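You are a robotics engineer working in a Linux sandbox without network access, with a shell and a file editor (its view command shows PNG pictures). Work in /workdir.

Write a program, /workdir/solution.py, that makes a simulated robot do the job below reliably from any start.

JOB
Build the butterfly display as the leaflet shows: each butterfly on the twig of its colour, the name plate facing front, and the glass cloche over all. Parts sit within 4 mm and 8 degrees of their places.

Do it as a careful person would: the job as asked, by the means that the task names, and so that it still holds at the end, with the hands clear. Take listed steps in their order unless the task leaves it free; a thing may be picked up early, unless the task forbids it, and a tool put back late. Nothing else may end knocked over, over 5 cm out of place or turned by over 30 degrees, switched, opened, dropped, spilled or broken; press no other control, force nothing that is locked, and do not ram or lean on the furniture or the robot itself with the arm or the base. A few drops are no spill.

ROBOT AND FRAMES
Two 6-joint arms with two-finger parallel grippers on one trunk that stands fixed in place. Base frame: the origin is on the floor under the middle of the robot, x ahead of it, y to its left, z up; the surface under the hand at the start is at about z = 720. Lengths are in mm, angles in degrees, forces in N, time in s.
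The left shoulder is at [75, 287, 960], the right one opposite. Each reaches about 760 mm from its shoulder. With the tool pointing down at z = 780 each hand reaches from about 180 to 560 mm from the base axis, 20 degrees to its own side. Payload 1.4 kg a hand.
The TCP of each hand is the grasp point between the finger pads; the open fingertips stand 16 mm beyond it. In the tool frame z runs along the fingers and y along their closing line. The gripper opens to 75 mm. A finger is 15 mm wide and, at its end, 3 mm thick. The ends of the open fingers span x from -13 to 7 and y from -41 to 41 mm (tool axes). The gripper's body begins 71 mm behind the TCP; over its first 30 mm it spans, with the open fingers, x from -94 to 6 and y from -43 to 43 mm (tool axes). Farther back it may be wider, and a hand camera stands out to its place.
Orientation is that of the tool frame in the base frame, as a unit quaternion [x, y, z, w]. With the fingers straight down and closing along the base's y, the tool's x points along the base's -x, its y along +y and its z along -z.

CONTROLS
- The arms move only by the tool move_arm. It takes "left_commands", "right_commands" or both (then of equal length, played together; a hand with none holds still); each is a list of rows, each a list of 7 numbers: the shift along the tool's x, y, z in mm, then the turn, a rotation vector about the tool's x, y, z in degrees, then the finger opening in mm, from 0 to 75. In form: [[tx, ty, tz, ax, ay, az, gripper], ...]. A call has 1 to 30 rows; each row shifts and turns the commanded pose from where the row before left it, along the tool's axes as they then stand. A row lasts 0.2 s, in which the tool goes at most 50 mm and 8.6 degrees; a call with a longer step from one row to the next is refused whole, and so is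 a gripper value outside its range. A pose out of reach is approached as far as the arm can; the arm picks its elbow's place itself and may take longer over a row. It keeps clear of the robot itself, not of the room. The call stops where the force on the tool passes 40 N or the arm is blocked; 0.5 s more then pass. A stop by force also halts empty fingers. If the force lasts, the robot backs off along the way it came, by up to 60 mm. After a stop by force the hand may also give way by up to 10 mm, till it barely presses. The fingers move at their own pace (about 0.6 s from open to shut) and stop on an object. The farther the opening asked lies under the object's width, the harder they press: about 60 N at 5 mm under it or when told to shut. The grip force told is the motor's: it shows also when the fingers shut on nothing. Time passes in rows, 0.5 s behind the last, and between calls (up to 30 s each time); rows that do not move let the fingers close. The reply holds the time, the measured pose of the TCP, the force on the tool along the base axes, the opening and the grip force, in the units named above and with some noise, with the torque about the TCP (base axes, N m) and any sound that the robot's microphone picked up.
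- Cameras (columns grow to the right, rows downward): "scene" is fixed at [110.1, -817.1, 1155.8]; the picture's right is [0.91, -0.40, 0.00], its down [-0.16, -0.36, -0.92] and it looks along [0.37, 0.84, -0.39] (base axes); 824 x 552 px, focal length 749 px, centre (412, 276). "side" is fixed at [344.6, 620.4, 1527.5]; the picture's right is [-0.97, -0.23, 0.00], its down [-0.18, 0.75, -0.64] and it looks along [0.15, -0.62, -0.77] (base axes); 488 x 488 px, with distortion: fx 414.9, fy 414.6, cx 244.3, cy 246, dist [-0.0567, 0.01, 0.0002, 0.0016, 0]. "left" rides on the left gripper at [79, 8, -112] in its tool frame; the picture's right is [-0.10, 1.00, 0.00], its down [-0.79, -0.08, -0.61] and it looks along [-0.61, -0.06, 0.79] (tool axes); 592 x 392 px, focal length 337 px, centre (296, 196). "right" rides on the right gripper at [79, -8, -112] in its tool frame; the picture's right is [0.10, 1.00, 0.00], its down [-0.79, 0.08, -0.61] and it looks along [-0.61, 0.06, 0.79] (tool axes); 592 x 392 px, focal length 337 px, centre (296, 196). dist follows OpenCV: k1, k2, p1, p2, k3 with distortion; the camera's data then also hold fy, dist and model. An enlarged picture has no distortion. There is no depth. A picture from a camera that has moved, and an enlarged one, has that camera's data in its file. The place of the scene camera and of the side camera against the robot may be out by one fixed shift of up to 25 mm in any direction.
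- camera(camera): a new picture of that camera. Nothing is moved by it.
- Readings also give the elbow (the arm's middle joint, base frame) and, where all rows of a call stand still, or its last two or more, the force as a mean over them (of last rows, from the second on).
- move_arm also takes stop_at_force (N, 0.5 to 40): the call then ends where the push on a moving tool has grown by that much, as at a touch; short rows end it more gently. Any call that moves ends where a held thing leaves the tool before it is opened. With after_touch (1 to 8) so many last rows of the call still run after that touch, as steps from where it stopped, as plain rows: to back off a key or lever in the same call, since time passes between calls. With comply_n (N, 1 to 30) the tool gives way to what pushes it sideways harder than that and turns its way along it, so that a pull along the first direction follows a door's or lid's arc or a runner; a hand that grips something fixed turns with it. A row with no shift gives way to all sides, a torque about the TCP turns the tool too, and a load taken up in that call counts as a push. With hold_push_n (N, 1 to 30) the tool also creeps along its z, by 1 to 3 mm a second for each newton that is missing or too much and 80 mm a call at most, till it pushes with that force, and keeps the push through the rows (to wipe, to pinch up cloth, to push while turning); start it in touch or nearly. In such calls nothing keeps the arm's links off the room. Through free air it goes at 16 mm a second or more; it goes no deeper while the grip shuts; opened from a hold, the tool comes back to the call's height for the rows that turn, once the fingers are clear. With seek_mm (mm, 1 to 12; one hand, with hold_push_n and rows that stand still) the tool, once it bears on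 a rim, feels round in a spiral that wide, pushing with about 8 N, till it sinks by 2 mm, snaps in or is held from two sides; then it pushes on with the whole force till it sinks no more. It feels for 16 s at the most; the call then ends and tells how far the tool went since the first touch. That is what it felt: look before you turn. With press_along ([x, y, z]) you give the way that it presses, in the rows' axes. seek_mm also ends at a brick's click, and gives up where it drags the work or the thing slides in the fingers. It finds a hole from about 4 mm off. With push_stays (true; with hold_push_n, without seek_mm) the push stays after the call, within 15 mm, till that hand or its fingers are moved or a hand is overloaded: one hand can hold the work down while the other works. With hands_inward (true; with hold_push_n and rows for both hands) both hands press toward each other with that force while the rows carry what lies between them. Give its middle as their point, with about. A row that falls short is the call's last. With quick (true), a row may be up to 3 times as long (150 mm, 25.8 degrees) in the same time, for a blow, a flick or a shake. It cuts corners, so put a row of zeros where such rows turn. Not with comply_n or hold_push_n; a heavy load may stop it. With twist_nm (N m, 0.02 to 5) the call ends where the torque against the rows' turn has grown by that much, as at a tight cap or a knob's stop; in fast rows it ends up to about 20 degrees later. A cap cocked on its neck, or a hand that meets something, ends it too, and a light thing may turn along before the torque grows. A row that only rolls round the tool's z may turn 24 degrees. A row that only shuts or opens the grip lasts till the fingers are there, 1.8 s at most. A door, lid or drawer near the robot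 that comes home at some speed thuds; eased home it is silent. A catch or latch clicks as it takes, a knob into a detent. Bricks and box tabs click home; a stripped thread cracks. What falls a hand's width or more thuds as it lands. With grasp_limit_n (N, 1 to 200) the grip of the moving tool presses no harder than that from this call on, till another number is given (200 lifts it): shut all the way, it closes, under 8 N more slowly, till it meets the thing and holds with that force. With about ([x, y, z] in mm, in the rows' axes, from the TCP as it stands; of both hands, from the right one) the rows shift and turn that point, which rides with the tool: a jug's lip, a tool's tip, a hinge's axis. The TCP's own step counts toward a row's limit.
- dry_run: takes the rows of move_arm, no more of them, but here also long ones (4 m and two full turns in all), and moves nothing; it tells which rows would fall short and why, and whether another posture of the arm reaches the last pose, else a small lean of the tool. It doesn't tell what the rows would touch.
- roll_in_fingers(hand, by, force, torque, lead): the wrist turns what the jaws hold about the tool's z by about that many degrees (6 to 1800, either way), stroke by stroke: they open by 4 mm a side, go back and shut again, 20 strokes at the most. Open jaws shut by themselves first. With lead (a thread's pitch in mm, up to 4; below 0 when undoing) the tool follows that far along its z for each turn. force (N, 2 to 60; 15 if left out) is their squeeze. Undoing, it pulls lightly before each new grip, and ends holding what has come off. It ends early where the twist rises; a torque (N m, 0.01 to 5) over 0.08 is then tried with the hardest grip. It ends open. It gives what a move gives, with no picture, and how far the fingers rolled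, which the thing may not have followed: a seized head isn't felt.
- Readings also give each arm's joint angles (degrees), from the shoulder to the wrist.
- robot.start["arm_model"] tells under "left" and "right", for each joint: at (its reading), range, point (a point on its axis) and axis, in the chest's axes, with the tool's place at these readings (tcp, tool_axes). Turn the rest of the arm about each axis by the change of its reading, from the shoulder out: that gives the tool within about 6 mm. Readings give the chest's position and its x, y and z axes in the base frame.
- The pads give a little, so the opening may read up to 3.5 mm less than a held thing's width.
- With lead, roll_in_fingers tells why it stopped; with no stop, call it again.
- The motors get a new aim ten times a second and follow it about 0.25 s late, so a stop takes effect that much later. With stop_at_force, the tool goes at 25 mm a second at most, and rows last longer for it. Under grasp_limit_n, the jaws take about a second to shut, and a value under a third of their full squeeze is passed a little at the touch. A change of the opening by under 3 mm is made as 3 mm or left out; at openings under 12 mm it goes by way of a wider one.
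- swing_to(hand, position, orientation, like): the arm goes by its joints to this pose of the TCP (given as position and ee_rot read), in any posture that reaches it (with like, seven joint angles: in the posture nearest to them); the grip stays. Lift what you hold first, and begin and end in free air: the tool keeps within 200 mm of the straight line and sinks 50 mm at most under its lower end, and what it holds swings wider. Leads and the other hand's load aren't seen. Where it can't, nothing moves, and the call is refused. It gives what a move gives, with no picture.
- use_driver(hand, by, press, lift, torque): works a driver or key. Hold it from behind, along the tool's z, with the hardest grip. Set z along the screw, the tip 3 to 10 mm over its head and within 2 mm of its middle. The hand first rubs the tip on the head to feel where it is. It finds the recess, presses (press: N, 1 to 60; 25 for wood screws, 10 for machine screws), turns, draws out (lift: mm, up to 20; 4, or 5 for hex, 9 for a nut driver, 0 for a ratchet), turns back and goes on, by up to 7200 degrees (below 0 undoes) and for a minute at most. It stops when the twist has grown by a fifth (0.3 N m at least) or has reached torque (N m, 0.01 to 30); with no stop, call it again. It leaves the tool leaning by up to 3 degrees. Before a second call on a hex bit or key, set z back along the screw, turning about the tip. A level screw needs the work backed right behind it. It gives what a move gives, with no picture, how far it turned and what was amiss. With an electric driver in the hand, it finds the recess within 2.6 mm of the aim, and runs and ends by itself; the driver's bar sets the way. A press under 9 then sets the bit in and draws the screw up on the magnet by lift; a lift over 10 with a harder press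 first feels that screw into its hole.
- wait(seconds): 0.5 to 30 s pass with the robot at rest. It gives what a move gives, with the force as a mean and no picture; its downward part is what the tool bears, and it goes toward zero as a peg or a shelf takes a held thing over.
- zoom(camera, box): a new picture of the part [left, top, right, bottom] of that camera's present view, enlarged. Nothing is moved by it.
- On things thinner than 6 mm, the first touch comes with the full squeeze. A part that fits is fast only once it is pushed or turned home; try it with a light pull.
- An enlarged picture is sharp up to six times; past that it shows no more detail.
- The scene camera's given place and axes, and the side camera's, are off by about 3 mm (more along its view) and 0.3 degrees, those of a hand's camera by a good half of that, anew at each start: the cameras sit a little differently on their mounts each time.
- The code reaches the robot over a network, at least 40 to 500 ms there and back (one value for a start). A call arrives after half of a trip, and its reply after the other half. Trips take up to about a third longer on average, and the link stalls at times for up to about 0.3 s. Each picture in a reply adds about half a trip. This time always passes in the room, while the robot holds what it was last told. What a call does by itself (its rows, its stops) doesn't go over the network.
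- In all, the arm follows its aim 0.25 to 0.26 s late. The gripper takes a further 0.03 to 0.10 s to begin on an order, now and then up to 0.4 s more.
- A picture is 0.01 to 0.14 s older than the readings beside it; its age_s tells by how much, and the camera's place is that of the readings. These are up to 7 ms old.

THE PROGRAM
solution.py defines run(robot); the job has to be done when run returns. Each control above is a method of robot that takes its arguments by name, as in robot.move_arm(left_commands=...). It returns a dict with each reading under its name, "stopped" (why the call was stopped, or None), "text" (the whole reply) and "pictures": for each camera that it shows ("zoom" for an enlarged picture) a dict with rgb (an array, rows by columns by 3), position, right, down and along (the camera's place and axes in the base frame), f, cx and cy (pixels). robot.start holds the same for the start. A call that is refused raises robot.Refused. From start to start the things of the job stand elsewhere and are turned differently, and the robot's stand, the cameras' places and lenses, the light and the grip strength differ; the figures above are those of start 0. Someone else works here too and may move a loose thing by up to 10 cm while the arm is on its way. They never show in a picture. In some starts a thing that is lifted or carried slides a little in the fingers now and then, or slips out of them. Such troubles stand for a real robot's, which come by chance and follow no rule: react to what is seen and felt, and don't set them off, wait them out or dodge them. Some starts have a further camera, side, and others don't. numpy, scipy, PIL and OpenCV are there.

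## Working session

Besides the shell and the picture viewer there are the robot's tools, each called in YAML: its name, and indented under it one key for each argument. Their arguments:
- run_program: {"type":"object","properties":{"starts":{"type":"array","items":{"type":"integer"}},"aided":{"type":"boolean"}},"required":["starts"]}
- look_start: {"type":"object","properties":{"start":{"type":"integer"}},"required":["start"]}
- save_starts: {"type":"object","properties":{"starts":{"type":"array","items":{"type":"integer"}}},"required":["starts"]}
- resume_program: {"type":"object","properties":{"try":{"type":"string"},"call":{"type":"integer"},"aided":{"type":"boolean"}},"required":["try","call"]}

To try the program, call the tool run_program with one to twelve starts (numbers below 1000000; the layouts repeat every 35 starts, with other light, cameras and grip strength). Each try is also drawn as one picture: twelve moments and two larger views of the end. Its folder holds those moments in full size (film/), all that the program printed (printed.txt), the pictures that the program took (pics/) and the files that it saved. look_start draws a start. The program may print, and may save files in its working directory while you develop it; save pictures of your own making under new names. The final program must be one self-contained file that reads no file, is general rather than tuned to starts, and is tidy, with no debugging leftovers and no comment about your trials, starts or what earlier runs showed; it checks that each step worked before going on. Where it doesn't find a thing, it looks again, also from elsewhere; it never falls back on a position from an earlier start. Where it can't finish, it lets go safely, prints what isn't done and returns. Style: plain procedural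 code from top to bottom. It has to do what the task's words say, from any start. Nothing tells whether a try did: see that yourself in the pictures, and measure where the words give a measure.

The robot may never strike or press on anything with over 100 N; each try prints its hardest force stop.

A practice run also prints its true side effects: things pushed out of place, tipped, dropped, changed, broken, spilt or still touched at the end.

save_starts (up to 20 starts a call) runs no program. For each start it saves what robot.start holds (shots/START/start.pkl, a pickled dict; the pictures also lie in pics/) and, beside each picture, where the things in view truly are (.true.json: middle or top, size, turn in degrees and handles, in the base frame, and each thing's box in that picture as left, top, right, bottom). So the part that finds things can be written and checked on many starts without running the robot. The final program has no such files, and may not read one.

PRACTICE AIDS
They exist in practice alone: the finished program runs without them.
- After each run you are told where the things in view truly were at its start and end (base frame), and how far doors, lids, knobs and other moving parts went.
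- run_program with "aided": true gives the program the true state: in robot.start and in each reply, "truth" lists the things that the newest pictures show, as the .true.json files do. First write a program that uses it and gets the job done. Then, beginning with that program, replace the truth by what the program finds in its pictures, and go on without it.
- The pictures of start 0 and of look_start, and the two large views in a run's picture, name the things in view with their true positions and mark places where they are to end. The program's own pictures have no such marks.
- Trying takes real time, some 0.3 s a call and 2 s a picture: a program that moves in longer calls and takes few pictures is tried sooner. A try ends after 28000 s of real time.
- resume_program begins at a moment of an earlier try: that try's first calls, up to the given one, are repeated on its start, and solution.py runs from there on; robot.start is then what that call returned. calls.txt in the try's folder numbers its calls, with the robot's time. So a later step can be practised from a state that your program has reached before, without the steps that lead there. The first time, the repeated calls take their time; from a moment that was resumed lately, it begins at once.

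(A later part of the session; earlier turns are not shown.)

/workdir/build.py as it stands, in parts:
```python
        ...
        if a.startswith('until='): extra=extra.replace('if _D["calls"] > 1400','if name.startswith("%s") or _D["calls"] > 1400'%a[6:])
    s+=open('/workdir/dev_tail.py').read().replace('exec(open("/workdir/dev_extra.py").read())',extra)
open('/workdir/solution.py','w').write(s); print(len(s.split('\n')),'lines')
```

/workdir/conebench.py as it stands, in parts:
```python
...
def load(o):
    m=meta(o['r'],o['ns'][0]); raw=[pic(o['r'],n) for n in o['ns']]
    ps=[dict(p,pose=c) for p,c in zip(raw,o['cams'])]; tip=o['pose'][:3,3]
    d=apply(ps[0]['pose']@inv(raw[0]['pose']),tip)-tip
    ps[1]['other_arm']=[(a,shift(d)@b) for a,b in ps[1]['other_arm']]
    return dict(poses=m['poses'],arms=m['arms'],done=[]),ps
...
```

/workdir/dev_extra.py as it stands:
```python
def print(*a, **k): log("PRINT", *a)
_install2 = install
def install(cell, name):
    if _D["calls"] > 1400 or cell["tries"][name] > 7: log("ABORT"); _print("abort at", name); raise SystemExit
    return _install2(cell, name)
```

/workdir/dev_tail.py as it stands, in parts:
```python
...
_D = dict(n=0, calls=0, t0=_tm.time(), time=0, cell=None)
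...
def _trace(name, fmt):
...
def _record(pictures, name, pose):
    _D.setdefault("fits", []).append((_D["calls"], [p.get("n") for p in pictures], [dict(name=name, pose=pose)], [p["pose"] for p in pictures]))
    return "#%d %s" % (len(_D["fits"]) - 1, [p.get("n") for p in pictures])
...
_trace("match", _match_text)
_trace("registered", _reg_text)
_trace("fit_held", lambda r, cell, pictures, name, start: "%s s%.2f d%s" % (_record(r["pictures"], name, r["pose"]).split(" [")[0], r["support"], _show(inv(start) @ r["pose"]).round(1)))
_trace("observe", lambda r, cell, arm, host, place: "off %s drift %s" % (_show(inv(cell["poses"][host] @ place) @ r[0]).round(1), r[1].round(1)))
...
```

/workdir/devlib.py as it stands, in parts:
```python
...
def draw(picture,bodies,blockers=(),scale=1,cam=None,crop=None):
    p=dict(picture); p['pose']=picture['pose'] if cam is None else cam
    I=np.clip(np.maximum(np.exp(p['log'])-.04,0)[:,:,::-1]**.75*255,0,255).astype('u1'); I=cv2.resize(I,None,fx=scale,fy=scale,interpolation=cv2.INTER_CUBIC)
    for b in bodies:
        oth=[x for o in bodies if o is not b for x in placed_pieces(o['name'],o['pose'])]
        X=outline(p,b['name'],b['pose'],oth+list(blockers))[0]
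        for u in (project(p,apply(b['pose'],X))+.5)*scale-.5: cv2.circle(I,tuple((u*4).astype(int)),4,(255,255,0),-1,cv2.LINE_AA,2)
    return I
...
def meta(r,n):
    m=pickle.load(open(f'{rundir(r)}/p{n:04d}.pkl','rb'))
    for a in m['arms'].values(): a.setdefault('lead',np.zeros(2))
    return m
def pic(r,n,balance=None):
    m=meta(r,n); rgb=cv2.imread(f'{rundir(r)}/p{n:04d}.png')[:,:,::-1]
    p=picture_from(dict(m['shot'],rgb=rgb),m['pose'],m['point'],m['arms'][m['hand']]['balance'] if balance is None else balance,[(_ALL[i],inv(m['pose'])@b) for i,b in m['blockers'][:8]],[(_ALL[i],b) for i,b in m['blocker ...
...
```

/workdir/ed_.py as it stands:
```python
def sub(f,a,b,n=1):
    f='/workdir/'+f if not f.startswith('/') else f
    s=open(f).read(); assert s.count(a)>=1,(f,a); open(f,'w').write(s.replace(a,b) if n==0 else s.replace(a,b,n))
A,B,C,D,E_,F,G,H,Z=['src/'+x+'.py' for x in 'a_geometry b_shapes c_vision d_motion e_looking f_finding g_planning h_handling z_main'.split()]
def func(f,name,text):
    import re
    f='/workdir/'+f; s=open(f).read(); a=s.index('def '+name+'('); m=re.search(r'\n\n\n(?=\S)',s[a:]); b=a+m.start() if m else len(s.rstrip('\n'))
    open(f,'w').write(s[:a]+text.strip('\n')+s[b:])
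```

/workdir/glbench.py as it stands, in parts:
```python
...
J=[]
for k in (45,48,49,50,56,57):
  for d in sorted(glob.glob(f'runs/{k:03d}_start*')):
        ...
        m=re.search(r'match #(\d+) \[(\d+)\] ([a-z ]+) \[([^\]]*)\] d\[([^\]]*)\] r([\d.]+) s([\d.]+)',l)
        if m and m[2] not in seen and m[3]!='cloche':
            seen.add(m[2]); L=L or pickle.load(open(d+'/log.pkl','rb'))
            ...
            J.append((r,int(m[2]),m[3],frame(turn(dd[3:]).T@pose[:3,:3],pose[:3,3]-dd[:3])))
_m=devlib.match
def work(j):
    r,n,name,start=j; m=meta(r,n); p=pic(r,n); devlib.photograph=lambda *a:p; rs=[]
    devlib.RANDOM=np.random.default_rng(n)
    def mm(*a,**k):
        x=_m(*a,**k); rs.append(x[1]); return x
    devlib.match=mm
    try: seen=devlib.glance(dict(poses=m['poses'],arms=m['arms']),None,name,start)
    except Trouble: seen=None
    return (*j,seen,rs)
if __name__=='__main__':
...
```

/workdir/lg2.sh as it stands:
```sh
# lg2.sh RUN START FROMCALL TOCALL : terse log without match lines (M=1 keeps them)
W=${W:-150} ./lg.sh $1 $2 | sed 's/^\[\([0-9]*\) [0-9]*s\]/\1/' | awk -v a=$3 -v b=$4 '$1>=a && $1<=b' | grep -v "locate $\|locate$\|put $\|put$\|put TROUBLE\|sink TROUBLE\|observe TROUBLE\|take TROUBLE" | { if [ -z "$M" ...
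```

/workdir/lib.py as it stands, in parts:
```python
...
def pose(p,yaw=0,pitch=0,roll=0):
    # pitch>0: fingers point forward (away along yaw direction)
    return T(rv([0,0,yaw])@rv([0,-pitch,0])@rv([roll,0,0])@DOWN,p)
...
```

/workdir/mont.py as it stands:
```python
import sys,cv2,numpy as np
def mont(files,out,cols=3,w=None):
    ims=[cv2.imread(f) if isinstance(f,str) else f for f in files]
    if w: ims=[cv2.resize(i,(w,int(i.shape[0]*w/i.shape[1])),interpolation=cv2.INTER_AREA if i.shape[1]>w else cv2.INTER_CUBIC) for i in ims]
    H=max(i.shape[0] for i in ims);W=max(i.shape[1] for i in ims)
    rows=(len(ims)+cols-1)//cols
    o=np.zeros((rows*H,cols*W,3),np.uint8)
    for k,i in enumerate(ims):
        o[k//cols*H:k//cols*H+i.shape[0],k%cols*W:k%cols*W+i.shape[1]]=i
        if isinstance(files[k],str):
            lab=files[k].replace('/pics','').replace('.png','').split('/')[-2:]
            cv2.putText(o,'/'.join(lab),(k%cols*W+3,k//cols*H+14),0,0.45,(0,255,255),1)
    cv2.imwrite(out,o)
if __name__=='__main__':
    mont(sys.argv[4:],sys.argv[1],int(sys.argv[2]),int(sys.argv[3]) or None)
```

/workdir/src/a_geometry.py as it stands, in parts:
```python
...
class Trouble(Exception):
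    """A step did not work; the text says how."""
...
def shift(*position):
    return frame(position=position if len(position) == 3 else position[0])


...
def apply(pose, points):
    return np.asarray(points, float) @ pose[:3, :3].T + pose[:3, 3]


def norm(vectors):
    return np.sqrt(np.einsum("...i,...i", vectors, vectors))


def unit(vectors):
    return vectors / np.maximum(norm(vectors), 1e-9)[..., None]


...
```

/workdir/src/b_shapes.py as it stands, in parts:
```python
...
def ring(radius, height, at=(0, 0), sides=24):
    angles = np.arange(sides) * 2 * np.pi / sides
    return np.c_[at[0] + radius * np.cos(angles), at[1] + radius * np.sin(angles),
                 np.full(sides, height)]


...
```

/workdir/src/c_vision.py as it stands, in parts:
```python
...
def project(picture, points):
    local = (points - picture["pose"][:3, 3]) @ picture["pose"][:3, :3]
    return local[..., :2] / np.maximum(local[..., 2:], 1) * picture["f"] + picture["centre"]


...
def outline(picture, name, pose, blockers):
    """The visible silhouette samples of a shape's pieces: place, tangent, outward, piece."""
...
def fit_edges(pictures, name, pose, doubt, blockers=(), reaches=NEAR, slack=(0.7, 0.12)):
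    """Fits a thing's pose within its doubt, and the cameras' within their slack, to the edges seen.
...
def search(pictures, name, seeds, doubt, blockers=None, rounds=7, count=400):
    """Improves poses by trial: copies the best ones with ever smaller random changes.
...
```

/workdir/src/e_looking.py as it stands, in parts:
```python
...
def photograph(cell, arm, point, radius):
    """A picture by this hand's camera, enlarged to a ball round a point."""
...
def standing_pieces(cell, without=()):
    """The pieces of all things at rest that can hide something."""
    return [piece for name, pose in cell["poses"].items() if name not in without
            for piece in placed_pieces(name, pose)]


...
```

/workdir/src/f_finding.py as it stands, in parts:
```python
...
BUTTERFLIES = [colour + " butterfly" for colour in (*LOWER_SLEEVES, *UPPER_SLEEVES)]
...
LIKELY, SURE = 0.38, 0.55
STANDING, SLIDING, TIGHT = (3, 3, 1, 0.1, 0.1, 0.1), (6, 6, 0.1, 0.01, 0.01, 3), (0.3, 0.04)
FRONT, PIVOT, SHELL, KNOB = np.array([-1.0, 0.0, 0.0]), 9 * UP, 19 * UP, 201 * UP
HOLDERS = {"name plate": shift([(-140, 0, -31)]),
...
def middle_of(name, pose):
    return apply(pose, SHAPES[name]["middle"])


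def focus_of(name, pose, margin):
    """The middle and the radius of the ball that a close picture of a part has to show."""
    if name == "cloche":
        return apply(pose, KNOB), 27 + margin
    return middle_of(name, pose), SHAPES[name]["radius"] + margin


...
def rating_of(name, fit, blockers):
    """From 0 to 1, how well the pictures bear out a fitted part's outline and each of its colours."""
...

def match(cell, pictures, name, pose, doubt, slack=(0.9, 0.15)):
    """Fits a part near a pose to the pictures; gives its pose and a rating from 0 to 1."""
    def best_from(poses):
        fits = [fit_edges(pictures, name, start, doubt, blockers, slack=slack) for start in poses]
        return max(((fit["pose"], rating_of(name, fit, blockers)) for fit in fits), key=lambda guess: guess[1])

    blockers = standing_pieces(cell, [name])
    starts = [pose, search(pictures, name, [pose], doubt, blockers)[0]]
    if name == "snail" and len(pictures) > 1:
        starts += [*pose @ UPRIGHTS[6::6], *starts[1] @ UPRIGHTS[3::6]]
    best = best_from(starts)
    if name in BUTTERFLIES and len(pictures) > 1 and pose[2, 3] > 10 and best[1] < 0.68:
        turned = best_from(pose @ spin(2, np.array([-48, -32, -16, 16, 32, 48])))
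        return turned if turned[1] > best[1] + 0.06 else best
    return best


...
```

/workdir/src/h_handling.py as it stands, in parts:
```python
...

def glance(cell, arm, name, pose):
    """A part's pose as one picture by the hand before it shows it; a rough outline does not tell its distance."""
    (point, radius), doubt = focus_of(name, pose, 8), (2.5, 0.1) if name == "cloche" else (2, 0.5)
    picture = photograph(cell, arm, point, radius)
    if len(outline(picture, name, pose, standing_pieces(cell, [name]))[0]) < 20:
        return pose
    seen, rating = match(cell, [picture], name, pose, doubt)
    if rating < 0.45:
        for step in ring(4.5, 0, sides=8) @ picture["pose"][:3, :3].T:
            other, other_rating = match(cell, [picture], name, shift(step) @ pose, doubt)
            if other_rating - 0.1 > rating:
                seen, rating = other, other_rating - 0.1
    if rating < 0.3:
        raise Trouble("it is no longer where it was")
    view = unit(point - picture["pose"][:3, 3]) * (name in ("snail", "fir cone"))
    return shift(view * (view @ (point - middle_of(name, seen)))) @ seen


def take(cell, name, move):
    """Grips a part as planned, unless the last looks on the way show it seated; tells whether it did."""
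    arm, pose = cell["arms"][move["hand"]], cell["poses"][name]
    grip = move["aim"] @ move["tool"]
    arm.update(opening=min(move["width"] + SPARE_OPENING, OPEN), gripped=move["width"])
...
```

```bash
cd /workdir && export OMP_NUM_THREADS=1 && grep -n "match(" src/*.py | cut -c1-150; python3 - <<'EOF'
from ed_ import *
func(H,'glance','''
def glance(cell, arm, name, pose):
    """A part's pose as one picture by the hand before it shows it; a rough outline does not tell its distance.

    A fit's outline and its nearness count for more than its colours, which things behind the part may share.
    """
    def merit(fit):
        distance = norm(middle_of(name, fit["pose"]) - middle_of(name, pose))
        return rating_of(name, fit, blockers) * fit["support"] ** 1.5 * np.exp(-distance / 25)

    (point, radius), doubt = focus_of(name, pose, 8), (2.5, 0.1) if name == "cloche" else (2, 0.5)
    picture, blockers = photograph(cell, arm, point, radius), standing_pieces(cell, [name])
    if len(outline(picture, name, pose, blockers)[0]) < 20:
        return pose
    starts = [pose, *shift(ring(4.5, 0, sides=8) @ picture["pose"][:3, :3].T) @ pose]
    starts += [search([picture], name, [start], doubt, blockers)[0] for start in starts]
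    best = max((fit_edges([picture], name, start, doubt, blockers, slack=LOOSE) for start in starts), key=merit)
    if rating_of(name, best, blockers) < 0.3:
        raise Trouble("it is no longer where it was")
    view = unit(point - picture["pose"][:3, 3]) * (name in ("snail", "fir cone"))
    return shift(view * (view @ (point - middle_of(name, best["pose"])))) @ best["pose"]
''')
sub(F,'def match(cell, pictures, name, pose, doubt, slack=(0.9, 0.15)):','def match(cell, pictures, name, pose, doubt, slack=LOOSE):')
sub(F,'''STANDING, SLIDING, TIGHT = (3, 3, 1, 0.1, 0.1, 0.1), (6, 6, 0.1, 0.01, 0.01, 3), (0.3, 0.04)
''','''STANDING, SLIDING = (3, 3, 1, 0.1, 0.1, 0.1), (6, 6, 0.1, 0.01, 0.01, 3)
TIGHT, LOOSE = (0.3, 0.04), (0.9, 0.15)
''')
EOF
grep -n "LOOSE" src/*.py | cut -c1-100
python3 - <<'EOF'
s=open('/workdir/glbench.py').read()
s=s.replace(" and m[3]!='cloche'","").replace("(45,48,49,50,56,57)","(35,36,42,43,45,48,49,50,56,57)")
s=s.replace("_m=devlib.match","_m=devlib.rating_of").replace("rs.append(x[1])","rs.append(x)").replace("devlib.match=mm","devlib.rating_of=mm; t=time.time()").replace("return (*j,seen,rs)","return (*j,seen,rs,time.time()-t)")
s=s.replace("_m=devlib","J=[j for i,j in enumerate(J) if 'butt' not in j[2] or i%8==0]\n_m=devlib",1)
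open('/workdir/glbench.py','w').write(s)
EOF
cp gb_old.pkl gb_old1.pkl; SRC=src_056 python3 glbench.py old; (python3 glbench.py new > /tmp/gbn.txt 2>&1; echo done >> /tmp/gbn.txt) & sleep 440; cat /tmp/gbn.txt
```

```text
src/f_finding.py:128:def match(cell, pictures, name, pose, doubt, slack=(0.9, 0.15)):
src/f_finding.py:221:    return best_first(name, [match(cell, views, name, pose, (2, 6)) for pose, _, views in found])
src/f_finding.py:247:    return match(cell, pictures, "cloche", pose, STANDING)
src/f_finding.py:342:    pose, rating = match(cell, pictures, name, pose, STANDING if name == "cloche" else (2, 5))
src/f_finding.py:349:        pose, rating = best_first(name, [match(cell, pictures, name, each, (2, 6))
src/h_handling.py:53:    seen, rating = match(cell, [picture], name, pose, doubt)
src/h_handling.py:56:            other, other_rating = match(cell, [picture], name, shift(step) @ pose, doubt)
src/h_handling.py:382:    pose, rating = match(cell, pictures, name, cell["poses"][name], doubt, (0.5, 0.08))
src/f_finding.py:14:TIGHT, LOOSE = (0.3, 0.04), (0.9, 0.15)
src/f_finding.py:129:def match(cell, pictures, name, pose, doubt, slack=LOOSE):
src/h_handling.py:62:    best = max((fit_edges([picture], name, start, doubt, blockers, slack=LOOSE)
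1123
1123
done
```

```bash
cd /workdir && export OMP_NUM_THREADS=1 && cat > glcmp.py <<'EOF'
import sys
from devlib import *
A_,B_=(pickle.load(open(f'gb_{t}.pkl','rb')) for t in sys.argv[1:3]); tiles=[]
for k in ('butt','branch','plate','cone','snail','toad','cloche'): print(k,'%.1fs'%np.mean([b[6] for b in B_ if k in b[2]]),end=' ')
print()
for a,b in zip(A_,B_):
    d=[None if x[4] is None else (middle_of(a[2],x[4])-middle_of(a[2],a[3])).round(1) for x in (a,b)]
    if d[0] is None and d[1] is None: continue
    v=unit(meta(a[0],a[1])['pose'][:3,3]-focus_of(a[2],a[3],0)[0])
    if d[0] is None or d[1] is None or norm(np.cross(d[0]-d[1],v))>1.5 or norm(d[0]-d[1])>3:
        print(a[0],a[1],a[2],d[0],d[1]); p=pic(a[0],a[1]); I=draw(p,[])
        for x,col in ((a,(255,255,0)),(b,(255,0,255))):
            if x[4] is not None:
                for u in project(p,apply(x[4],outline(p,a[2],x[4],[])[0])): cv2.circle(I,tuple((u*4).astype(int)),4,col,-1,cv2.LINE_AA,2)
        I=cv2.resize(I[46:346,146:446],(260,260),interpolation=cv2.INTER_AREA); cv2.putText(I,f'{a[0]} {a[1]}',(3,12),0,.45,(0,255,255),1); tiles.append(I)
tiles=tiles[:24]
while len(tiles)%6: tiles.append(tiles[0]*0)
cv2.imwrite('v/a.png',np.vstack([np.hstack(tiles[i:i+6]) for i in range(0,len(tiles),6)]))
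EOF
python3 glcmp.py old new
```

```text
butt 1.2s branch 0.8s plate 0.3s cone 0.3s snail 0.6s toad 0.3s cloche 0.3s 
(35, 110) 255 name plate [-1.  -0.1  0.2] [-1.1 -2.5 -3.8]
(35, 115) 235 name plate [ 0.3 -0.8 -0.2] [ 0.1 -1.9  3.1]
(35, 121) 232 name plate [-1.1 -2.6 -1.1] [-1.7 -0.2  1.2]
(35, 121) 639 name plate [-2.6 -5.8  1.2] [ 0.2 -9.6  6. ]
(35, 121) 641 name plate [-0.3 -4.6  2.8] [ 2.5 -9.5  9.1]
(36, 142) 254 name plate [-1.  -2.9 -1.6] [-0.6 -3.7 -3.6]
(36, 148) 787 cloche [-1.7 -1.   1.4] [-3.  -2.3  2. ]
(42, 151) 275 name plate [-0.2 -1.8 -0.8] [-0.3 -3.2 -2.9]
(42, 151) 823 cloche [-1.  -0.8  0.3] [-2.1 -1.8  2.4]
(42, 222) 237 name plate [-1.1 -3.2 -1.1] [-1.7 -1.7  0.4]
(43, 194) 146 snail [-0.2  2.   0.6] [0.7 3.1 1.3]
(43, 224) 212 name plate [ 0.1 -3.2 -1.2] [0.2 0.5 0.9]
(43, 254) 224 name plate [-0.5 -1.7 -0.5] [-0.6  0.1  0.9]
(43, 269) 222 snail [-1.6 -1.4 -0.3] [ 0.4 -1.  -0.4]
(43, 269) 224 snail [0.1 0.3 0.1] [ 3.2  0.3 -0.4]
(45, 280) 218 name plate [-0.8 -2.7 -0.2] [-1.4 -0.2  1.5]
(45, 283) 792 cloche [-1.1 -1.6  0.6] [-2.1 -3.   1.6]
(45, 284) 216 name plate [-0.7 -0.6  0.9] [-0.9  2.6 -4.2]
(45, 284) 770 cloche [-0.4  0.1 -0.2] [-1.6 -1.7  2.2]
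(45, 286) 252 name plate [-0.7  2.6 -1. ] [-1.2  0.   0.9]
(45, 287) 408 name plate [ 0.2 -0.1  0.2] [ 5.8 -2.6 -2.7]
(48, 296) 218 name plate [-0.8 -2.3 -0.4] [-0.9 -1.2  1.4]
(48, 300) 799 cloche [-1.5 -0.9  0.9] [-2.6 -1.4  2. ]
(48, 301) 747 cloche [-1.4 -0.2  0.6] [-0.7 -2.6  1.4]
(49, 321) 240 name plate [-0.1  1.1 -0.5] [-0.3 -0.2  0.7]
(49, 326) 268 name plate [-1.4 -3.1 -1.5] [-1.7 -1.4  0.4]
(49, 326) 270 name plate [ 0.3 -1.7 -2.4] [ 0.3 -0.2  1. ]
(49, 326) 814 cloche [ 0.   0.2 -0.9] [-1.9 -2.8  1.9]
(50, 350) 225 name plate [-1.  -2.6 -0.6] [-1.7 -1.7  0.8]
(50, 353) 215 name plate [ 2.  -0.3  0.3] [ 1.8  2.2 -3.7]
(50, 354) 252 name plate [-0.2 -0.3  0.2] [ 4.4  1.1 -2.4]
(50, 362) 244 name plate [-0.2 -4.2 -2. ] [-0.4 -0.2  1.4]
(56, 398) 278 name plate [-0.6 -3.  -0.8] [-1.2 -0.2  1.2]
(57, 435) 313 name plate [-1.3 -1.8 -1.5] [ 4.1 -2.4 -2.6]
(57, 435) 315 name plate [-0.2 -1.1 -0.4] [0.1 1.6 2.8]
```

View /workdir/v/a.png

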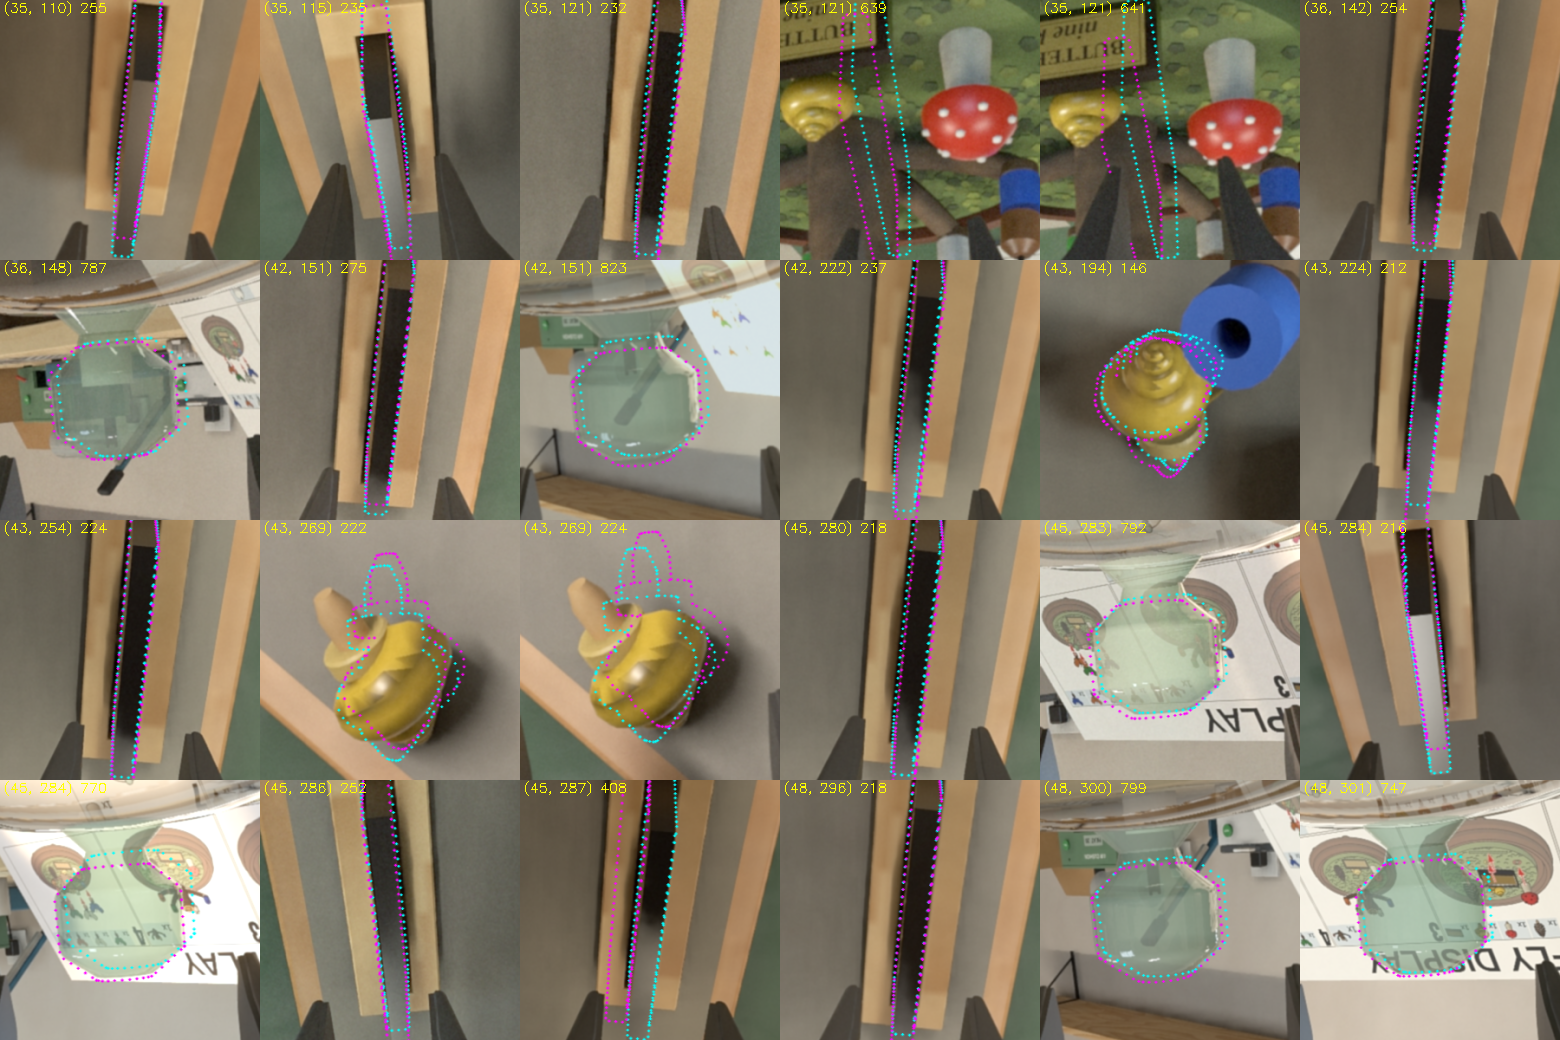

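```bash
cd /workdir && export OMP_NUM_THREADS=1 && python3 - <<'EOF'
from ed_ import *
sub(H,'''    starts = [pose, *shift(ring(4.5, 0, sides=8) @ picture["pose"][:3, :3].T) @ pose]
''','''    around = shift(ring(4.5, 0, sides=8) @ picture["pose"][:3, :3].T) @ pose
    starts = [pose] if name == "name plate" else [pose, *around]
''')
sub(H,'''which things behind the part may share.
''','''which things behind the part may share.
    The plate is only sought close by, as its holder has edges like its own.
''')
sub(F,'''    if name == "snail" and len(pictures) > 1:''','''    if name == "snail":''')
sub(F,'''if name in BUTTERFLIES and len(pictures) > 1 and pose[2, 3] > 10''','''if name in BUTTERFLIES and pose[2, 3] > 10''')
s=open('dev_tail.py').read()
s=s.replace('''_trace("registered", _reg_text)''','''_trace("registered", _reg_text)
_trace("glance", lambda r, cell, arm, name, pose: "%s %s d%s" % (_record(_D["last"][-1]["pictures"], name, r), name, (middle_of(name, r) - middle_of(name, pose)).round(1)))''')
open('dev_tail.py','w').write(s)
EOF
sed -i "s/if 'butt' not in j\[2\] or i%8==0/if 'plate' in j[2]/" glbench.py; SRC=src_056 python3 glbench.py old; python3 glbench.py new; python3 glcmp.py old new 2>/dev/null | tail -n +2
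M=1 W=150 ./lg2.sh 57 425 930 1015 | grep -v "branch s0\|base s0\|match" | cut -c1-120 | head -50
```

```text
126
126
(35, 121) 641 name plate [-0.3 -4.6  2.8] [ 0.2 -0.1  1.7]
(43, 194) 279 name plate [ 3.6  1.  -2.2] [-1.3  0.5 -0.2]
(43, 224) 212 name plate [ 0.1 -3.2 -1.2] [ 0.2 -0.8  0.6]
930 is_seated yellow True [0.5 -1.3 -0.6 -1.7 -3.2 -0.8]
930 ===== white
934 is_seated white False [0.2 -0.7 -0.2 -2.9 2.8 -6.2]
938 plan None
938 PRINT white: no grip reaches both the part and its seat
938 ===== white
942 is_seated white False [0.6 -0.9 -0.3 -3.7 2.7 -5.9]
946 plan None
946 PRINT white: no grip reaches both the part and its seat
946 ===== blue
950 is_seated blue False [0.9 -0.9 -0.3 -5.1 0.8 -4.9]
954 plan blue merit -12 left [0 1 20] y90 p-30
959 is_seated blue False [-4. 4. -2.4 -5. 0.8 -4.7]
965 take width 10.5
967 registered #345 [967] lower branch NONE
970 straighten
972 registered #346 [971, 972] lower branch NONE
972 ===== blue
976 is_seated blue True [-0.2 0.3 -0.3 3.6 -1.1 -3.]
976 ===== white
980 is_seated white True [0.1 -0.2 -0.1 -0.1 3.9 -4.9]
990 follow_base [0. 0. 0. 0. 0. 0.] fit [-0.6 0.5 -0. 0. -0. 0.3] s0.89
990 is_seated fir cone True [1.7 -2.4 -0.7 -1.1 -5.4 -93.]
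990 is_seated snail True [-0.1 -0.2 1. -1.9 -0.1 -30.9]
990 is_seated toadstool True [-0.8 -0.5 -0.2 -1.9 -2.8 -150.3]
990 is_seated green True [0.1 0.5 -0. 3.1 1.4 -1.5]
990 is_seated orange True [0.4 0.5 1. 1.3 -2.4 1.6]
990 is_seated pink True [0.1 0.5 -0. 0.7 0.5 -0.5]
990 is_seated purple True [0.4 0.1 -0.1 2.5 -3.1 -1.7]
990 is_seated teal False [-0.4 -0.2 -0.2 -3. 1.8 -6.6]
990 is_seated red True [-0. 0.2 -0.1 2.8 2.6 1.1]
990 is_seated yellow True [-0.2 -0.2 0.1 -1.9 -2.3 -1.]
990 is_seated blue True [0.2 -0.1 0.2 2.3 -0.1 -3.]
990 is_seated white True [0.6 -0.5 -0.1 -1. 3.1 -5.9]
990 review
990 ===== teal
994 is_seated teal False [-0.1 0.7 -0.4 -2.5 1.3 -6.5]
994 plan teal merit -23 right [0 -1 20] y-90 p-35
998 is_seated teal False [-0.1 1. -2.5 -2.4 1.6 -6.6]
1003 take width 10.5
1011 straighten
1013 is_seated teal True [0.1 0.5 -0.5 2. -0. 3.4]
1013 ===== name plate
```

```bash
cd /workdir && cat src/g_planning.py
```

```text
# ---------------------------------------------------------------- planning

def grips_for(*holds):
    """Ways to hold a part, from (point, width, fingertips' reach past it, cost, headings, pitches[, rolls])."""
    rows = np.array([(*point, width, bite, cost + abs(pitch) / 15, yaw, pitch, roll)
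                     for point, width, bite, cost, headings, pitches, *rolls in holds
                     for yaw in headings for pitch in pitches for roll in rolls or [0]], float)
    width, bite, cost, yaw, pitch, roll = rows[:, 3:].T
    return dict(tools=shift(rows[:, :3]) @ pointing(yaw, pitch) @ spin(2, roll) @ shift(np.outer(bite - 16, UP)),
                widths=width, costs=cost)


def end_to_end(length, bite):
    """The hold that takes an ornament away from a wall that it lies against."""
    return (0, 0, length / 2), length, bite, 12, range(0, 360, 5), [90], -90, 90


def sleeve_holds(sleeves):
    return [((*polar(radius, angle), top - 5), 12.2, 3, 6 * (radius > 0), range(0, 360, 15), range(-135, 136, 15))
            for radius, angle, top in sleeves.values()]


AROUND, LEANS, FINE_LEANS = range(0, 360, 10), range(-130, 131, 10), range(-130, 131, 5)
GRIPS = {
    "fir cone": grips_for(((0, 0, 23), 20.6, 5, 0, AROUND, LEANS),
                          ((0, 0, 17), 20, 4, 3, AROUND, [*range(-150, -89, 5), *range(90, 151, 5)]),
                          end_to_end(43, 3)),
    "toadstool": grips_for(((0, 0, 33), 25, 5, 0, AROUND, LEANS),
                           ((0, 0, 17), 12.5, 3, 0, AROUND, [*range(-170, -89, 10), *range(90, 181, 10)]),
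                           end_to_end(41, 1)),
    "snail": grips_for(((0, 0, 20), 22, 6, 0, AROUND, LEANS), ((0, 0, 20), 22, 4, 9, AROUND, LEANS), end_to_end(31, 3)),
    "name plate": grips_for(((0, 0, 22), 5, 5, 0, (90, -90), FINE_LEANS),
                            ((0, 0, 20), 56, -1, 8, (0, 180), FINE_LEANS),
                            ((0, 0, 20), 56, -4, 9, (0, 180), FINE_LEANS)),
    "lower branch": grips_for(((0, 0, 52), 27, 8, 0, AROUND, LEANS), *sleeve_holds(LOWER_SLEEVES)),
    "upper branch": grips_for(((0, 0, 47), 19, 5, 2, AROUND, LEANS), *sleeve_holds(UPPER_SLEEVES)),
    "cloche": grips_for(((0, 0, 202), 26, 11, 0, AROUND, range(-90, 91, 5))),
    **dict.fromkeys(BUTTERFLIES, grips_for(*[
        ((0, 0, height), 12, bite, cost + extra, headings, FINE_LEANS)
        for height, bite, cost in ((17, 2, 0), (18.5, 2, 1), (18, 0, 2))
        for headings, extra in (((90, -90), 0), ((79, 101, -79, -101), 1.5))],
        *[((0, 0, height), 12, bite, 6, (0, 12, -12, 180, 168, -168), FINE_LEANS)
          for height, bite in ((18, 2), (14, 0))])),
}
# what each part sits on, where on that, and how deep it goes in
SEATS = {
    **{name: ("base", shift(*at, -8.7), 8.7) for name, at in RINGS.items()},
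    "name plate": ("base", shift(SLOT_X, 0, -9), 9),
    "lower branch": ("base", shift(TRUNK_X, 0, -13.3), 13.3),
    "upper branch": ("lower branch", shift(0, 0, 50.2), 13.8),
    **{colour + " butterfly": (host, shift(*polar(radius, angle), top - 12), 12)
       for host, sleeves in (("lower branch", LOWER_SLEEVES), ("upper branch", UPPER_SLEEVES))
       for colour, (radius, angle, top) in sleeves.items()},
    "cloche": ("base", shift(0, 0, -8.3), 7),
}
ROUND = (*RINGS, "cloche")
LYING_TILT = {"lower branch": 35, "upper branch": 0, "fir cone": 90, "snail": 90, "toadstool": 76}
# the holders on the tray that take each part, and the steps in degrees in which it fits them
SOCKETS = {"name plate": (HOLDERS["name plate"], 180),
           **dict.fromkeys(STANDS, (shift([(*at, -32) for at in STANDS.values()]), 90)),
           **{name: (HOLDERS[name], 20) for name in BUTTERFLIES}}
BACK_OFF, LIFT, CLOCHE_LIFT, SPARE_OPENING = 45.0, 35.0, 200.0, 14.0
TIGHTEST, NEVER = -2.5, -999.0


def seat_of(cell, name):
    host, place, _ = SEATS[name]
    return cell["poses"][host] @ place


def true_seat(cell, name):
    """A part's seat with each branch in the middle of its play."""
    host, place, _ = SEATS[name]
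    return (true_seat(cell, host) if host in STANDS else cell["poses"][host]) @ place


def yaws_of(cell, name):
    """By how much a part is turned in its seat, and by how much against the base."""
    return turn_of(inv(np.array([seat_of(cell, name), true_seat(cell, name)])) @ cell["poses"][name])[:, 2]


def reach_merits(cell, name, pose, tools):
    """For each hand and grip, 0 or less: how far the joints stay from their limits at this pose.

    An ornament is best held with the fingers closing from the sides, as the other hand can then watch it well.
    """
    tools = pose @ tools
    above = np.flatnonzero((tools[:, 2, :3] @ HAND_CORNERS.T).min(axis=1) + tools[:, 2, 3] > TABLE)
    lift = shift(0, 0, CLOCHE_LIFT if name == "cloche" else LIFT)
    stages = np.array([tools[above], tools[above] @ shift(0, 0, -BACK_OFF), lift @ tools[above]])
    merits = np.full((2, len(tools)), NEVER)
    for side, hand in enumerate(HANDS):
        room = joint_room(rough_joints(cell["arms"][hand], stages)).min(axis=0)
        merits[side, above] = np.where(room > 1, np.minimum(room, 12) - 12, NEVER)
    return merits - 4 * (name in RINGS) * tools[:, 0, 1] ** 2


def fits_hand(name, tool, width):
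    """Whether the shut hand touches a part only with its pads."""
    own = apply(inv(tool), SHAPES[name]["cloud"])
    return all(depth_in(piece, own - place[:3, 3]).max() < -0.1 for piece, place in hand_pieces(width + 2))


def gap_at(arm, tool, width, cloud):
    """The least gap round the shut hand at a pose, and round the open hand on its way there."""
    gap = 6.0
    for back, spare in ((0, 0), (0, SPARE_OPENING), (BACK_OFF / 3, SPARE_OPENING), (BACK_OFF, SPARE_OPENING)):
        if gap > TIGHTEST:
            joints = motor_joints(arm, tool @ shift(0, 0, -back))
            if joint_room(joints) < 0:
                return NEVER
            pieces = arm_pieces(arm, joints, width + spare)
            gap = min(gap, clearance(pieces if spare else pieces[:8], cloud, 6))
    return gap


def rocked(pose, yaws, tilts, yaw_cost):
    """A butterfly's pose turned on its pin and tipped toward the robot, each with its cost."""
    return [(shift(pose[:3, 3]) @ shift(0, 0, 10) @ spin(1, -tilt) @ shift(0, 0, -10) @ frame(pose[:3, :3])
             @ spin(2, yaw), yaw_cost * abs(yaw) + 1.5 * tilt) for yaw in yaws for tilt in tilts]


def starts_for(name, pose):
    """The poses that the grip may be aimed at, each with its cost."""
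    return rocked(pose, (0,), (0, 4), 0) if name in BUTTERFLIES and tilt_of(pose) < 15 else [(pose, 0)]


def ends_for(name, seat):
    """The poses in which a part may go into its seat, each with its cost."""
    if name in BUTTERFLIES:
        return rocked(seat, (0, -3, 3), (0, 2), 2.5)
    return [(pose, 0) for pose in (seat @ UPRIGHTS if name in ROUND else [seat])]


def free_spots(cloud, radius):
    """Up to eight points of the tray, well apart, with more than this radius free round them."""
    spots, found = sheet((-150, -420, 0), (270, 0, 0), (0, 840, 0), 15), []
    free = cKDTree(cloud[:2, (cloud[2] < 180) & (cloud[2] > TRAY + 1)].T).query(spots[:, :2])[0]
    while len(found) < 8 and free.max() > radius:
        found.append(spots[free.argmax()])
        free[norm(spots - found[-1]) < 90] = 0
    return found


def stopovers(cell, name, pose, cloud):
    """Where a part can be set down to be gripped anew: free holders and free places on the tray."""
    others = np.array([middle_of(other, place)[:2] for other, place in cell["poses"].items() if other != name])
    holders, step = SOCKETS.get(name, ((), 360))
    found = [place @ spin(2, yaw) for place in holders if norm(others - place[:2, 3]).min() > 40
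             for yaw in range(0, 360, step)]
    attitudes = [frame(pose[:3, :3])] if name not in HOLDERS or tilt_of(pose) > 45 else []
    attitudes += [spin(1, LYING_TILT[name])] if name in LYING_TILT else []
    for spot in free_spots(cloud, SHAPES[name]["radius"] + 3):
        for attitude, yaw in itertools.product(attitudes, range(0, 360, 20)):
            placed = shift(spot) @ spin(2, yaw) @ attitude @ shift(-SHAPES[name]["middle"])
            found.append(shift(0, 0, -height_over_floor(name, placed)) @ placed)
    return [(pose, 0) for pose in found]


def best_chain(merits, stages):
    """The best (from pose, to pose, grip) moves through stages of poses, with their merit."""
    totals, choices = np.zeros(len(stages[0])), []
    for here, there in zip(stages, stages[1:]):
        held = totals[:, None] + merits[here]
        placed = held.max(axis=0) + merits[there]
        grips, totals = placed.argmax(axis=1), placed.max(axis=1)
        choices.append((here, there, held[:, grips].argmax(axis=0), grips))
    index, chain = totals.argmax(), []
    for here, there, origins, grips in choices[::-1]:
        chain.insert(0, (here[origins[index]], there[index], grips[index]))
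        index = origins[index]
    return totals.max(), chain


def plan(cell, name, regrip=False, away_from=None):
    """The next move of a part: into its seat, or to a stopover if no one grip will do; None if there is none.

    With away_from, a point, it only goes to a stopover well away from that.
    A butterfly that is in its sleeve already may be turned there by a part of the way.
    The more often the part has been tried, the more chance has a say in the grip.
    """
    holder, tries = holder_of(cell, name), cell["tries"][name]
    cloud = obstacles(cell, cell["arms"]["left"], [name], shove=2 * max(tries - 4, 0))
    tools, widths, costs = (GRIPS[name][key] for key in ("tools", "widths", "costs"))
    costs = costs + RANDOM.uniform(0, 6 * max(tries - 1, 0), len(costs))
    if holder:
        tools, widths, costs = np.r_[[inv(holder["held"])], tools], np.r_[holder["width"], widths], np.r_[0, costs]
    now = held_pose(holder) if holder else cell["poses"][name]
    now = shift(0, 0, max(-height_over_floor(name, now), 0)) @ now
    poses, merits, checked = [], np.zeros((0, 2 * len(tools)), np.float32), set()

    def add(options):
        nonlocal merits
        poses.extend(pose for pose, _ in options)
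        rows = [(reach_merits(cell, name, pose, tools) - cost - costs / 2).ravel() for pose, cost in options]
        merits = np.vstack([merits, *rows], dtype=np.float32)
        return np.arange(len(poses) - len(options), len(poses))

    def check(row, column):
        side, grip = divmod(column, len(tools))
        checked.add((row, column))
        if not (holder and grip == 0) and not fits_hand(name, tools[grip], widths[grip]):
            merits[:, [grip, grip + len(tools)]] = NEVER
            return False
        gap = gap_at(cell["arms"][HANDS[side]], poses[row] @ tools[grip], widths[grip], cloud)
        merits[row, column] += 1 - 0.4 * (6 - gap) ** 2 + 8 * min(gap, 0) if gap > TIGHTEST else NEVER
        return gap > TIGHTEST

    def solve(stages):
        for effort in range(2500 * all(map(len, stages))):
            merit, chain = best_chain(merits, stages)
            fresh = [(row, grip) for *rows, grip in chain for row in rows if (row, grip) not in checked]
            if merit < NEVER / 2 or not fresh:
                return merit - 20 * len(chain), chain
            if all(check(row, grip) for row, grip in fresh):
                for row, grip in fresh:
                    merits[row, grip] += effort / 100
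        return NEVER, []

    in_sleeve = name in BUTTERFLIES and not holder and norm((now - seat_of(cell, name))[:3, 3]) < 8
    if away_from is None:
        goals = ends_for(name, seat_of(cell, name))
        goals += [(between(seat_of(cell, name), now, left), 60 * left) for left in (0.4, 0.7) if in_sleeve]
    else:
        goals = [goal for goal in stopovers(cell, name, now, cloud) if norm(middle_of(name, goal[0]) - away_from) > 130]
    starts, ends = add(starts_for(name, now)), add(goals)
    if holder:
        column = HANDS.index(holder["hand"]) * len(tools)
        merits[:, len(tools) - column] = merits[starts] = NEVER
        merits[0, column] = 0
        checked.add((0, column))
    merit, chain = (NEVER, []) if regrip else solve([starts, ends])
    if merit < -55 and not (merit > NEVER / 2 and (holder or name in HOLDERS)):
        stops = add(stopovers(cell, name, now, cloud))
        if holder:
            merits[stops, len(tools) - column] = NEVER
        for count in (1, 2):
            if merit < -55 - 45 * (count - 1):
                merit, chain = max((merit, chain), solve([starts] + [stops] * count + [ends]))
        if holder and merit < NEVER / 2:
            merit, chain = solve([starts, stops])
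    if merit < NEVER / 2:
        return None
    start, end, column = chain[0]
    side, grip = divmod(column, len(tools))
    return dict(hand=HANDS[side], tool=tools[grip], width=widths[grip], aim=inv(now) @ poses[start],
                start=poses[start], end=poses[end], final=end in ends and away_from is None,
                in_place=end in ends and in_sleeve, away_from=away_from, merit=merit)
```

```bash
cd /workdir && export OMP_NUM_THREADS=1 && for r in "480 530" "596 632" "748 795"; do W=130 ./lg2.sh 57 435 $r | grep -v "branch s0\|base s0\|match\|fit_held" | cut -c1-110; echo; done; python3 mvs.py 57 435 503 511 | cut -c1-170;  python3 mvs.py 57 435 771 777 | cut -c1-170; grep -n "def joint_room" -A12 src/a_geometry.py; grep -n "def motor_joints" -A14 src/a_geometry.py; grep -n "def joints_for" -A28 src/a_geometry.py
```

```text
483 off [1. -0.7 7.5 -2.1 -1.4 0.2]
486 off [0.7 -0.3 -1.2 0.7 -0.9 0.4]
486 sink [-0.3 -0.3 -0.3]
491 is_seated blue True [0.2 0.1 -0.6 3. -0.4 -0.5]
491 ===== white
495 is_seated white False [-204.5 -363.1 -52.4 -0.6 -0.5 -1.5]
495 plan white merit -20 right [0 -1 20] y-90 p-30
499 is_seated white False [-205.4 -362.8 -53.4 -0.9 -0.5 -1.6]
504 take width 10.3
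508 PRINT white: a pose is out of the right arm's reach; trying again
509 plan white merit -16 right [1 0 20] y-90 p-30
514 off [-3. -1.7 23.7 0.1 0.9 -0.1]
519 off [0.7 0.1 17.6 0.1 -0.8 -0.3]
525 off [-0.8 -0.4 5.3 -0.9 0.5 -1.2]
528 off [-0.1 0. 0.6 -0.1 0.5 -1.3]
528 sink [0.4 -0.4 1.]

596 take width 10.6
607 straighten TROUBLE a pose is out of the right arm's reach
607 PRINT green: a pose is out of the right arm's reach
607 ===== green
611 is_seated green False [0.2 0.4 -0.6 -0.8 3.8 16.8]
611 plan green merit -96 right [-2 0 15] y12 p75
617 is_seated green False [-0.4 1.4 0.2 -0.6 3.6 16.9]
621 take width 10.1
629 straighten
631 is_seated green True [0.8 0.3 0.2 0.4 2.7 3.]
631 ===== orange

751 is_seated pink False [-182.6 -296.8 -104.5 -0. 1.5 -1.4]
751 plan pink merit -21 right [0 -1 20] y79 p35
756 is_seated pink False [-183. -294.7 -106.1 -0. 1.1 -2.1]
760 take width 10.3
768 off [-3.9 -1.6 29. 0. -1.9 -0.4]
774 off [-1.8 -0.4 14.8 0.3 0.3 0.3]
775 PRINT pink: a pose is out of the right arm's reach; trying again
776 plan pink merit -24 right [4 3 16] y79 p35
781 off [0.8 -0.3 24.1 -1.1 -0.2 0.2]
787 off [1.4 1.2 21.1 0.3 0.1 0.1]
792 off [0.9 -0.8 6.1 -0. -0.1 1.5]
795 off [1.5 -0.5 1.1 3.4 -2.7 3.4]

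503 r 2 cmd [ -94.6 -312.4    0.6] at [ -95.3 -312.3   -1. ] z [-0.01  0.5  -0.86] lag [ 0.1 -0.2 -0.1  0.2 -0.1  0.1] j [-37  54  89  59  26  54] F [-1  0  0] w 10.8 
504 r 2 cmd [ -94.6 -312.4    0.6] at [ -95.4 -312.4   -1. ] z [-0.01  0.5  -0.86] lag [ 0.1 -0.2 -0.1  0.2 -0.   0. ] j [-37  54  89  59  26  54] F [ 0  0 -1] w 10.3 
505 r 5 cmd [ -94.3 -312.5   18.5] at [ -96.7 -311.5   14.4] z [-0.01  0.5  -0.86] lag [ 0.1 -0.6 -0.3  0.3  0.   0.1] j [-37  52  89  61  26  54] F [ 4 -4 -2] w 10.3 
506 r 4 cmd [ -92.2 -314.1   38.6] at [ -94.5 -313.7   34.3] z [-0.    0.5  -0.87] lag [ 0.1 -0.4 -0.5  0.6  0.   0.2] j [-37  49  88  64  26  54] F [ 2 -1 -1] w 10.3 
507 r 22 cmd [101.   55.4  82.8] at [100.5  56.6  83.4] z [-0.    0.52 -0.86] lag [-0.1  0.1 -0.1  0.1 -0.1 -0.1] j [ 13  73  30  71  33 108] F [-10  -3   0] w 10.3 
508 r 4 cmd [100.3  53.2  74.7] at [97.7 53.5 70.4] z [-0.01  0.52 -0.86] lag [-0.   0.4 -1.8  1.  -0.1 -0.1] j [ 13  73  33  69  33 108] F [ 1  1 -1] w 10.3 
509 r 5 cmd [101.4  53.7  94.4] at [100.4  54.4  92.2] z [ 0.    0.52 -0.86] lag [-0.1  0.1 -0.7  0.5  0.  -0.1] j [ 13  72  30  72  33 108] F [-1  0  0] w 10.3 
510 r 3 cmd [99.6 55.9 81.3] at [99.8 56.2 84.6] z [ 0.    0.52 -0.86] lag [-0.   0.9 -1.1  0.8 -0.  -0.2] j [ 13  72  31  70  33 108] F [-1  0  2] w 10.3 
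511 r 3 cmd [100.5  54.6  73.5] at [99.5 55.5 75.2] z [-0.    0.52 -0.86] lag [-0.1  1.  -1.6  0.9  0.  -0.4] j [ 13  73  32  69  33 108] F [-3  0  1] w 10.3 
771 r 3 cmd [ 83.5  64.6 122.5] at [ 81.   66.7 120.2] z [ 0.08  0.57 -0.82] lag [-0.3  0.3 -1.   0.5  0.1 -0.2] j [ 22  65  29  69  32 -49] F [11  4  0] w 10.3 
772 r 3 cmd [ 83.3  63.2 121.2] at [ 80.3  65.8 117.8] z [ 0.08  0.57 -0.82] lag [-0.4  0.1 -1.   0.5  0.1 -0.2] j [ 22  64  30  68  32 -49] F [3 1 0] w 10.3 
775 r 3 cmd [ 83.9  63.6 118.1] at [ 80.1  65.7 118. ] z [ 0.08  0.57 -0.82] lag [-0.3  1.3 -2.5  1.2  0.1 -0.1] j [ 22  65  30  69  32 -49] F [-3 -1  0] w 10.3 
776 r 6 cmd [ 84.2  63.9 142.6] at [ 82.8  66.3 140.8] z [ 0.1   0.57 -0.81] lag [-0.4 -1.   1.7 -1.2  0.2 -0. ] j [ 22  64  25  72  32 -49] F [-1  0  0] w 10.3 
777 r 3 cmd [ 80.5  68.1 137.4] at [ 79.9  68.3 133.1] z [ 0.11  0.56 -0.82] lag [ 0.  -1.   1.1 -0.9 -0.4  0.2] j [ 22  62  31  68  31 -49] F [3 1 1] w 10.3 
171:def joint_room(joints):
172-    """Degrees to the nearest joint limit; the elbow ends where the arm is straight."""
173-    room = np.minimum(joints - JOINT_LOW, JOINT_HIGH - joints).min(axis=-1)
174-    return np.nan_to_num(np.minimum(room, (joints[..., 2] - 24) / 3), nan=-99)
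175-
176-
177-def torques_of(hand, joints, masses):
178-    """The torques in N m that (link, kg, place) masses put on the joints."""
179-    frames = links(hand, joints)
180-    torques = np.zeros(np.shape(joints))
181-    for link, mass, middle in masses:
182-        place = frames[link] @ np.r_[middle, 1]
183-        for joint, axis in enumerate((2, 1, 1, 1, 2, 0)[:link + 1]):
225:def motor_joints(arm, pose):
226-    """The motor angles that bring the tool to this pose of the table frame."""
227-    joints = rough_joints(arm, pose, 10)
228-    joints[0] -= arm["play"]
229-    return joints - sag(arm["hand"], joints, arm["load"])
150:def joints_for(hand, poses):
151-    """Elbow-up joint angles for tool poses in the robot's frame; NaN beyond reach."""
152-    wrist = poses @ inv(WRIST_TO_TOOL)
153-    x, y, z = np.moveaxis(wrist[..., :3, 3] - SHOULDER[hand], -1, 0)
154-    first = np.degrees(np.arctan2(y, x))
155-    local = spin(2, -first) @ wrist
156-    fifth = np.degrees(np.arcsin(np.clip(local[..., 1, 0], -1, 1)))
157-    sixth = np.degrees(np.arctan2(-local[..., 1, 2], local[..., 1, 1]))
158-    dip = np.arctan2(-local[..., 2, 0], local[..., 0, 0])
159-    dip = np.where(dip < -np.pi / 2, dip + 2 * np.pi, dip)
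160-    out, up = np.hypot(x, y) - 20 - 74 * np.cos(dip), z + 74 * np.sin(dip)
161-    span, forearm = np.hypot(out, up), np.hypot(245, 60)
162-    with np.errstate(invalid="ignore"):
163-        at_shoulder = np.arccos((264 ** 2 + span ** 2 - forearm ** 2) / (2 * 264 * span))
164-        at_elbow = np.arccos((264 ** 2 + forearm ** 2 - span ** 2) / (2 * 264 * forearm))
165-    second = np.degrees(np.arctan2(out, up) - at_shoulder)
166-    third = 180 - np.degrees(at_elbow - np.arctan2(60, 245))
167-    fourth = np.degrees(dip) - second - third + 90
168-    return np.stack([first, second, third, fourth, fifth, sixth], axis=-1)
169-
170-
171-def joint_room(joints):
172-    """Degrees to the nearest joint limit; the elbow ends where the arm is straight."""
173-    room = np.minimum(joints - JOINT_LOW, JOINT_HIGH - joints).min(axis=-1)
174-    return np.nan_to_num(np.minimum(room, (joints[..., 2] - 24) / 3), nan=-99)
175-
176-
177-def torques_of(hand, joints, masses):
178-    """The torques in N m that (link, kg, place) masses put on the joints."""
```

```bash
cd /workdir && for f in runs/0[2-5]*/log.txt; do awk -v f=$f '/=====/{p=$0; sub(/.*===== /,"",p)} /\] take /{n++} /left the tool/{print substr(f,6,13), $1, p, "take#" n}' $f; done | column -c 160; echo; grep -l "thud" runs/0[2-5]*/log.txt | wc -l; ls runs | wc -l; ls dev_extra*
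```

```text
11
158
dev_extra.py
dev_extra_base.py
dev_extra_bias.py
dev_extra_drop.py
dev_extra_std.py
dev_extra_turn.pybash: column: command not found
```

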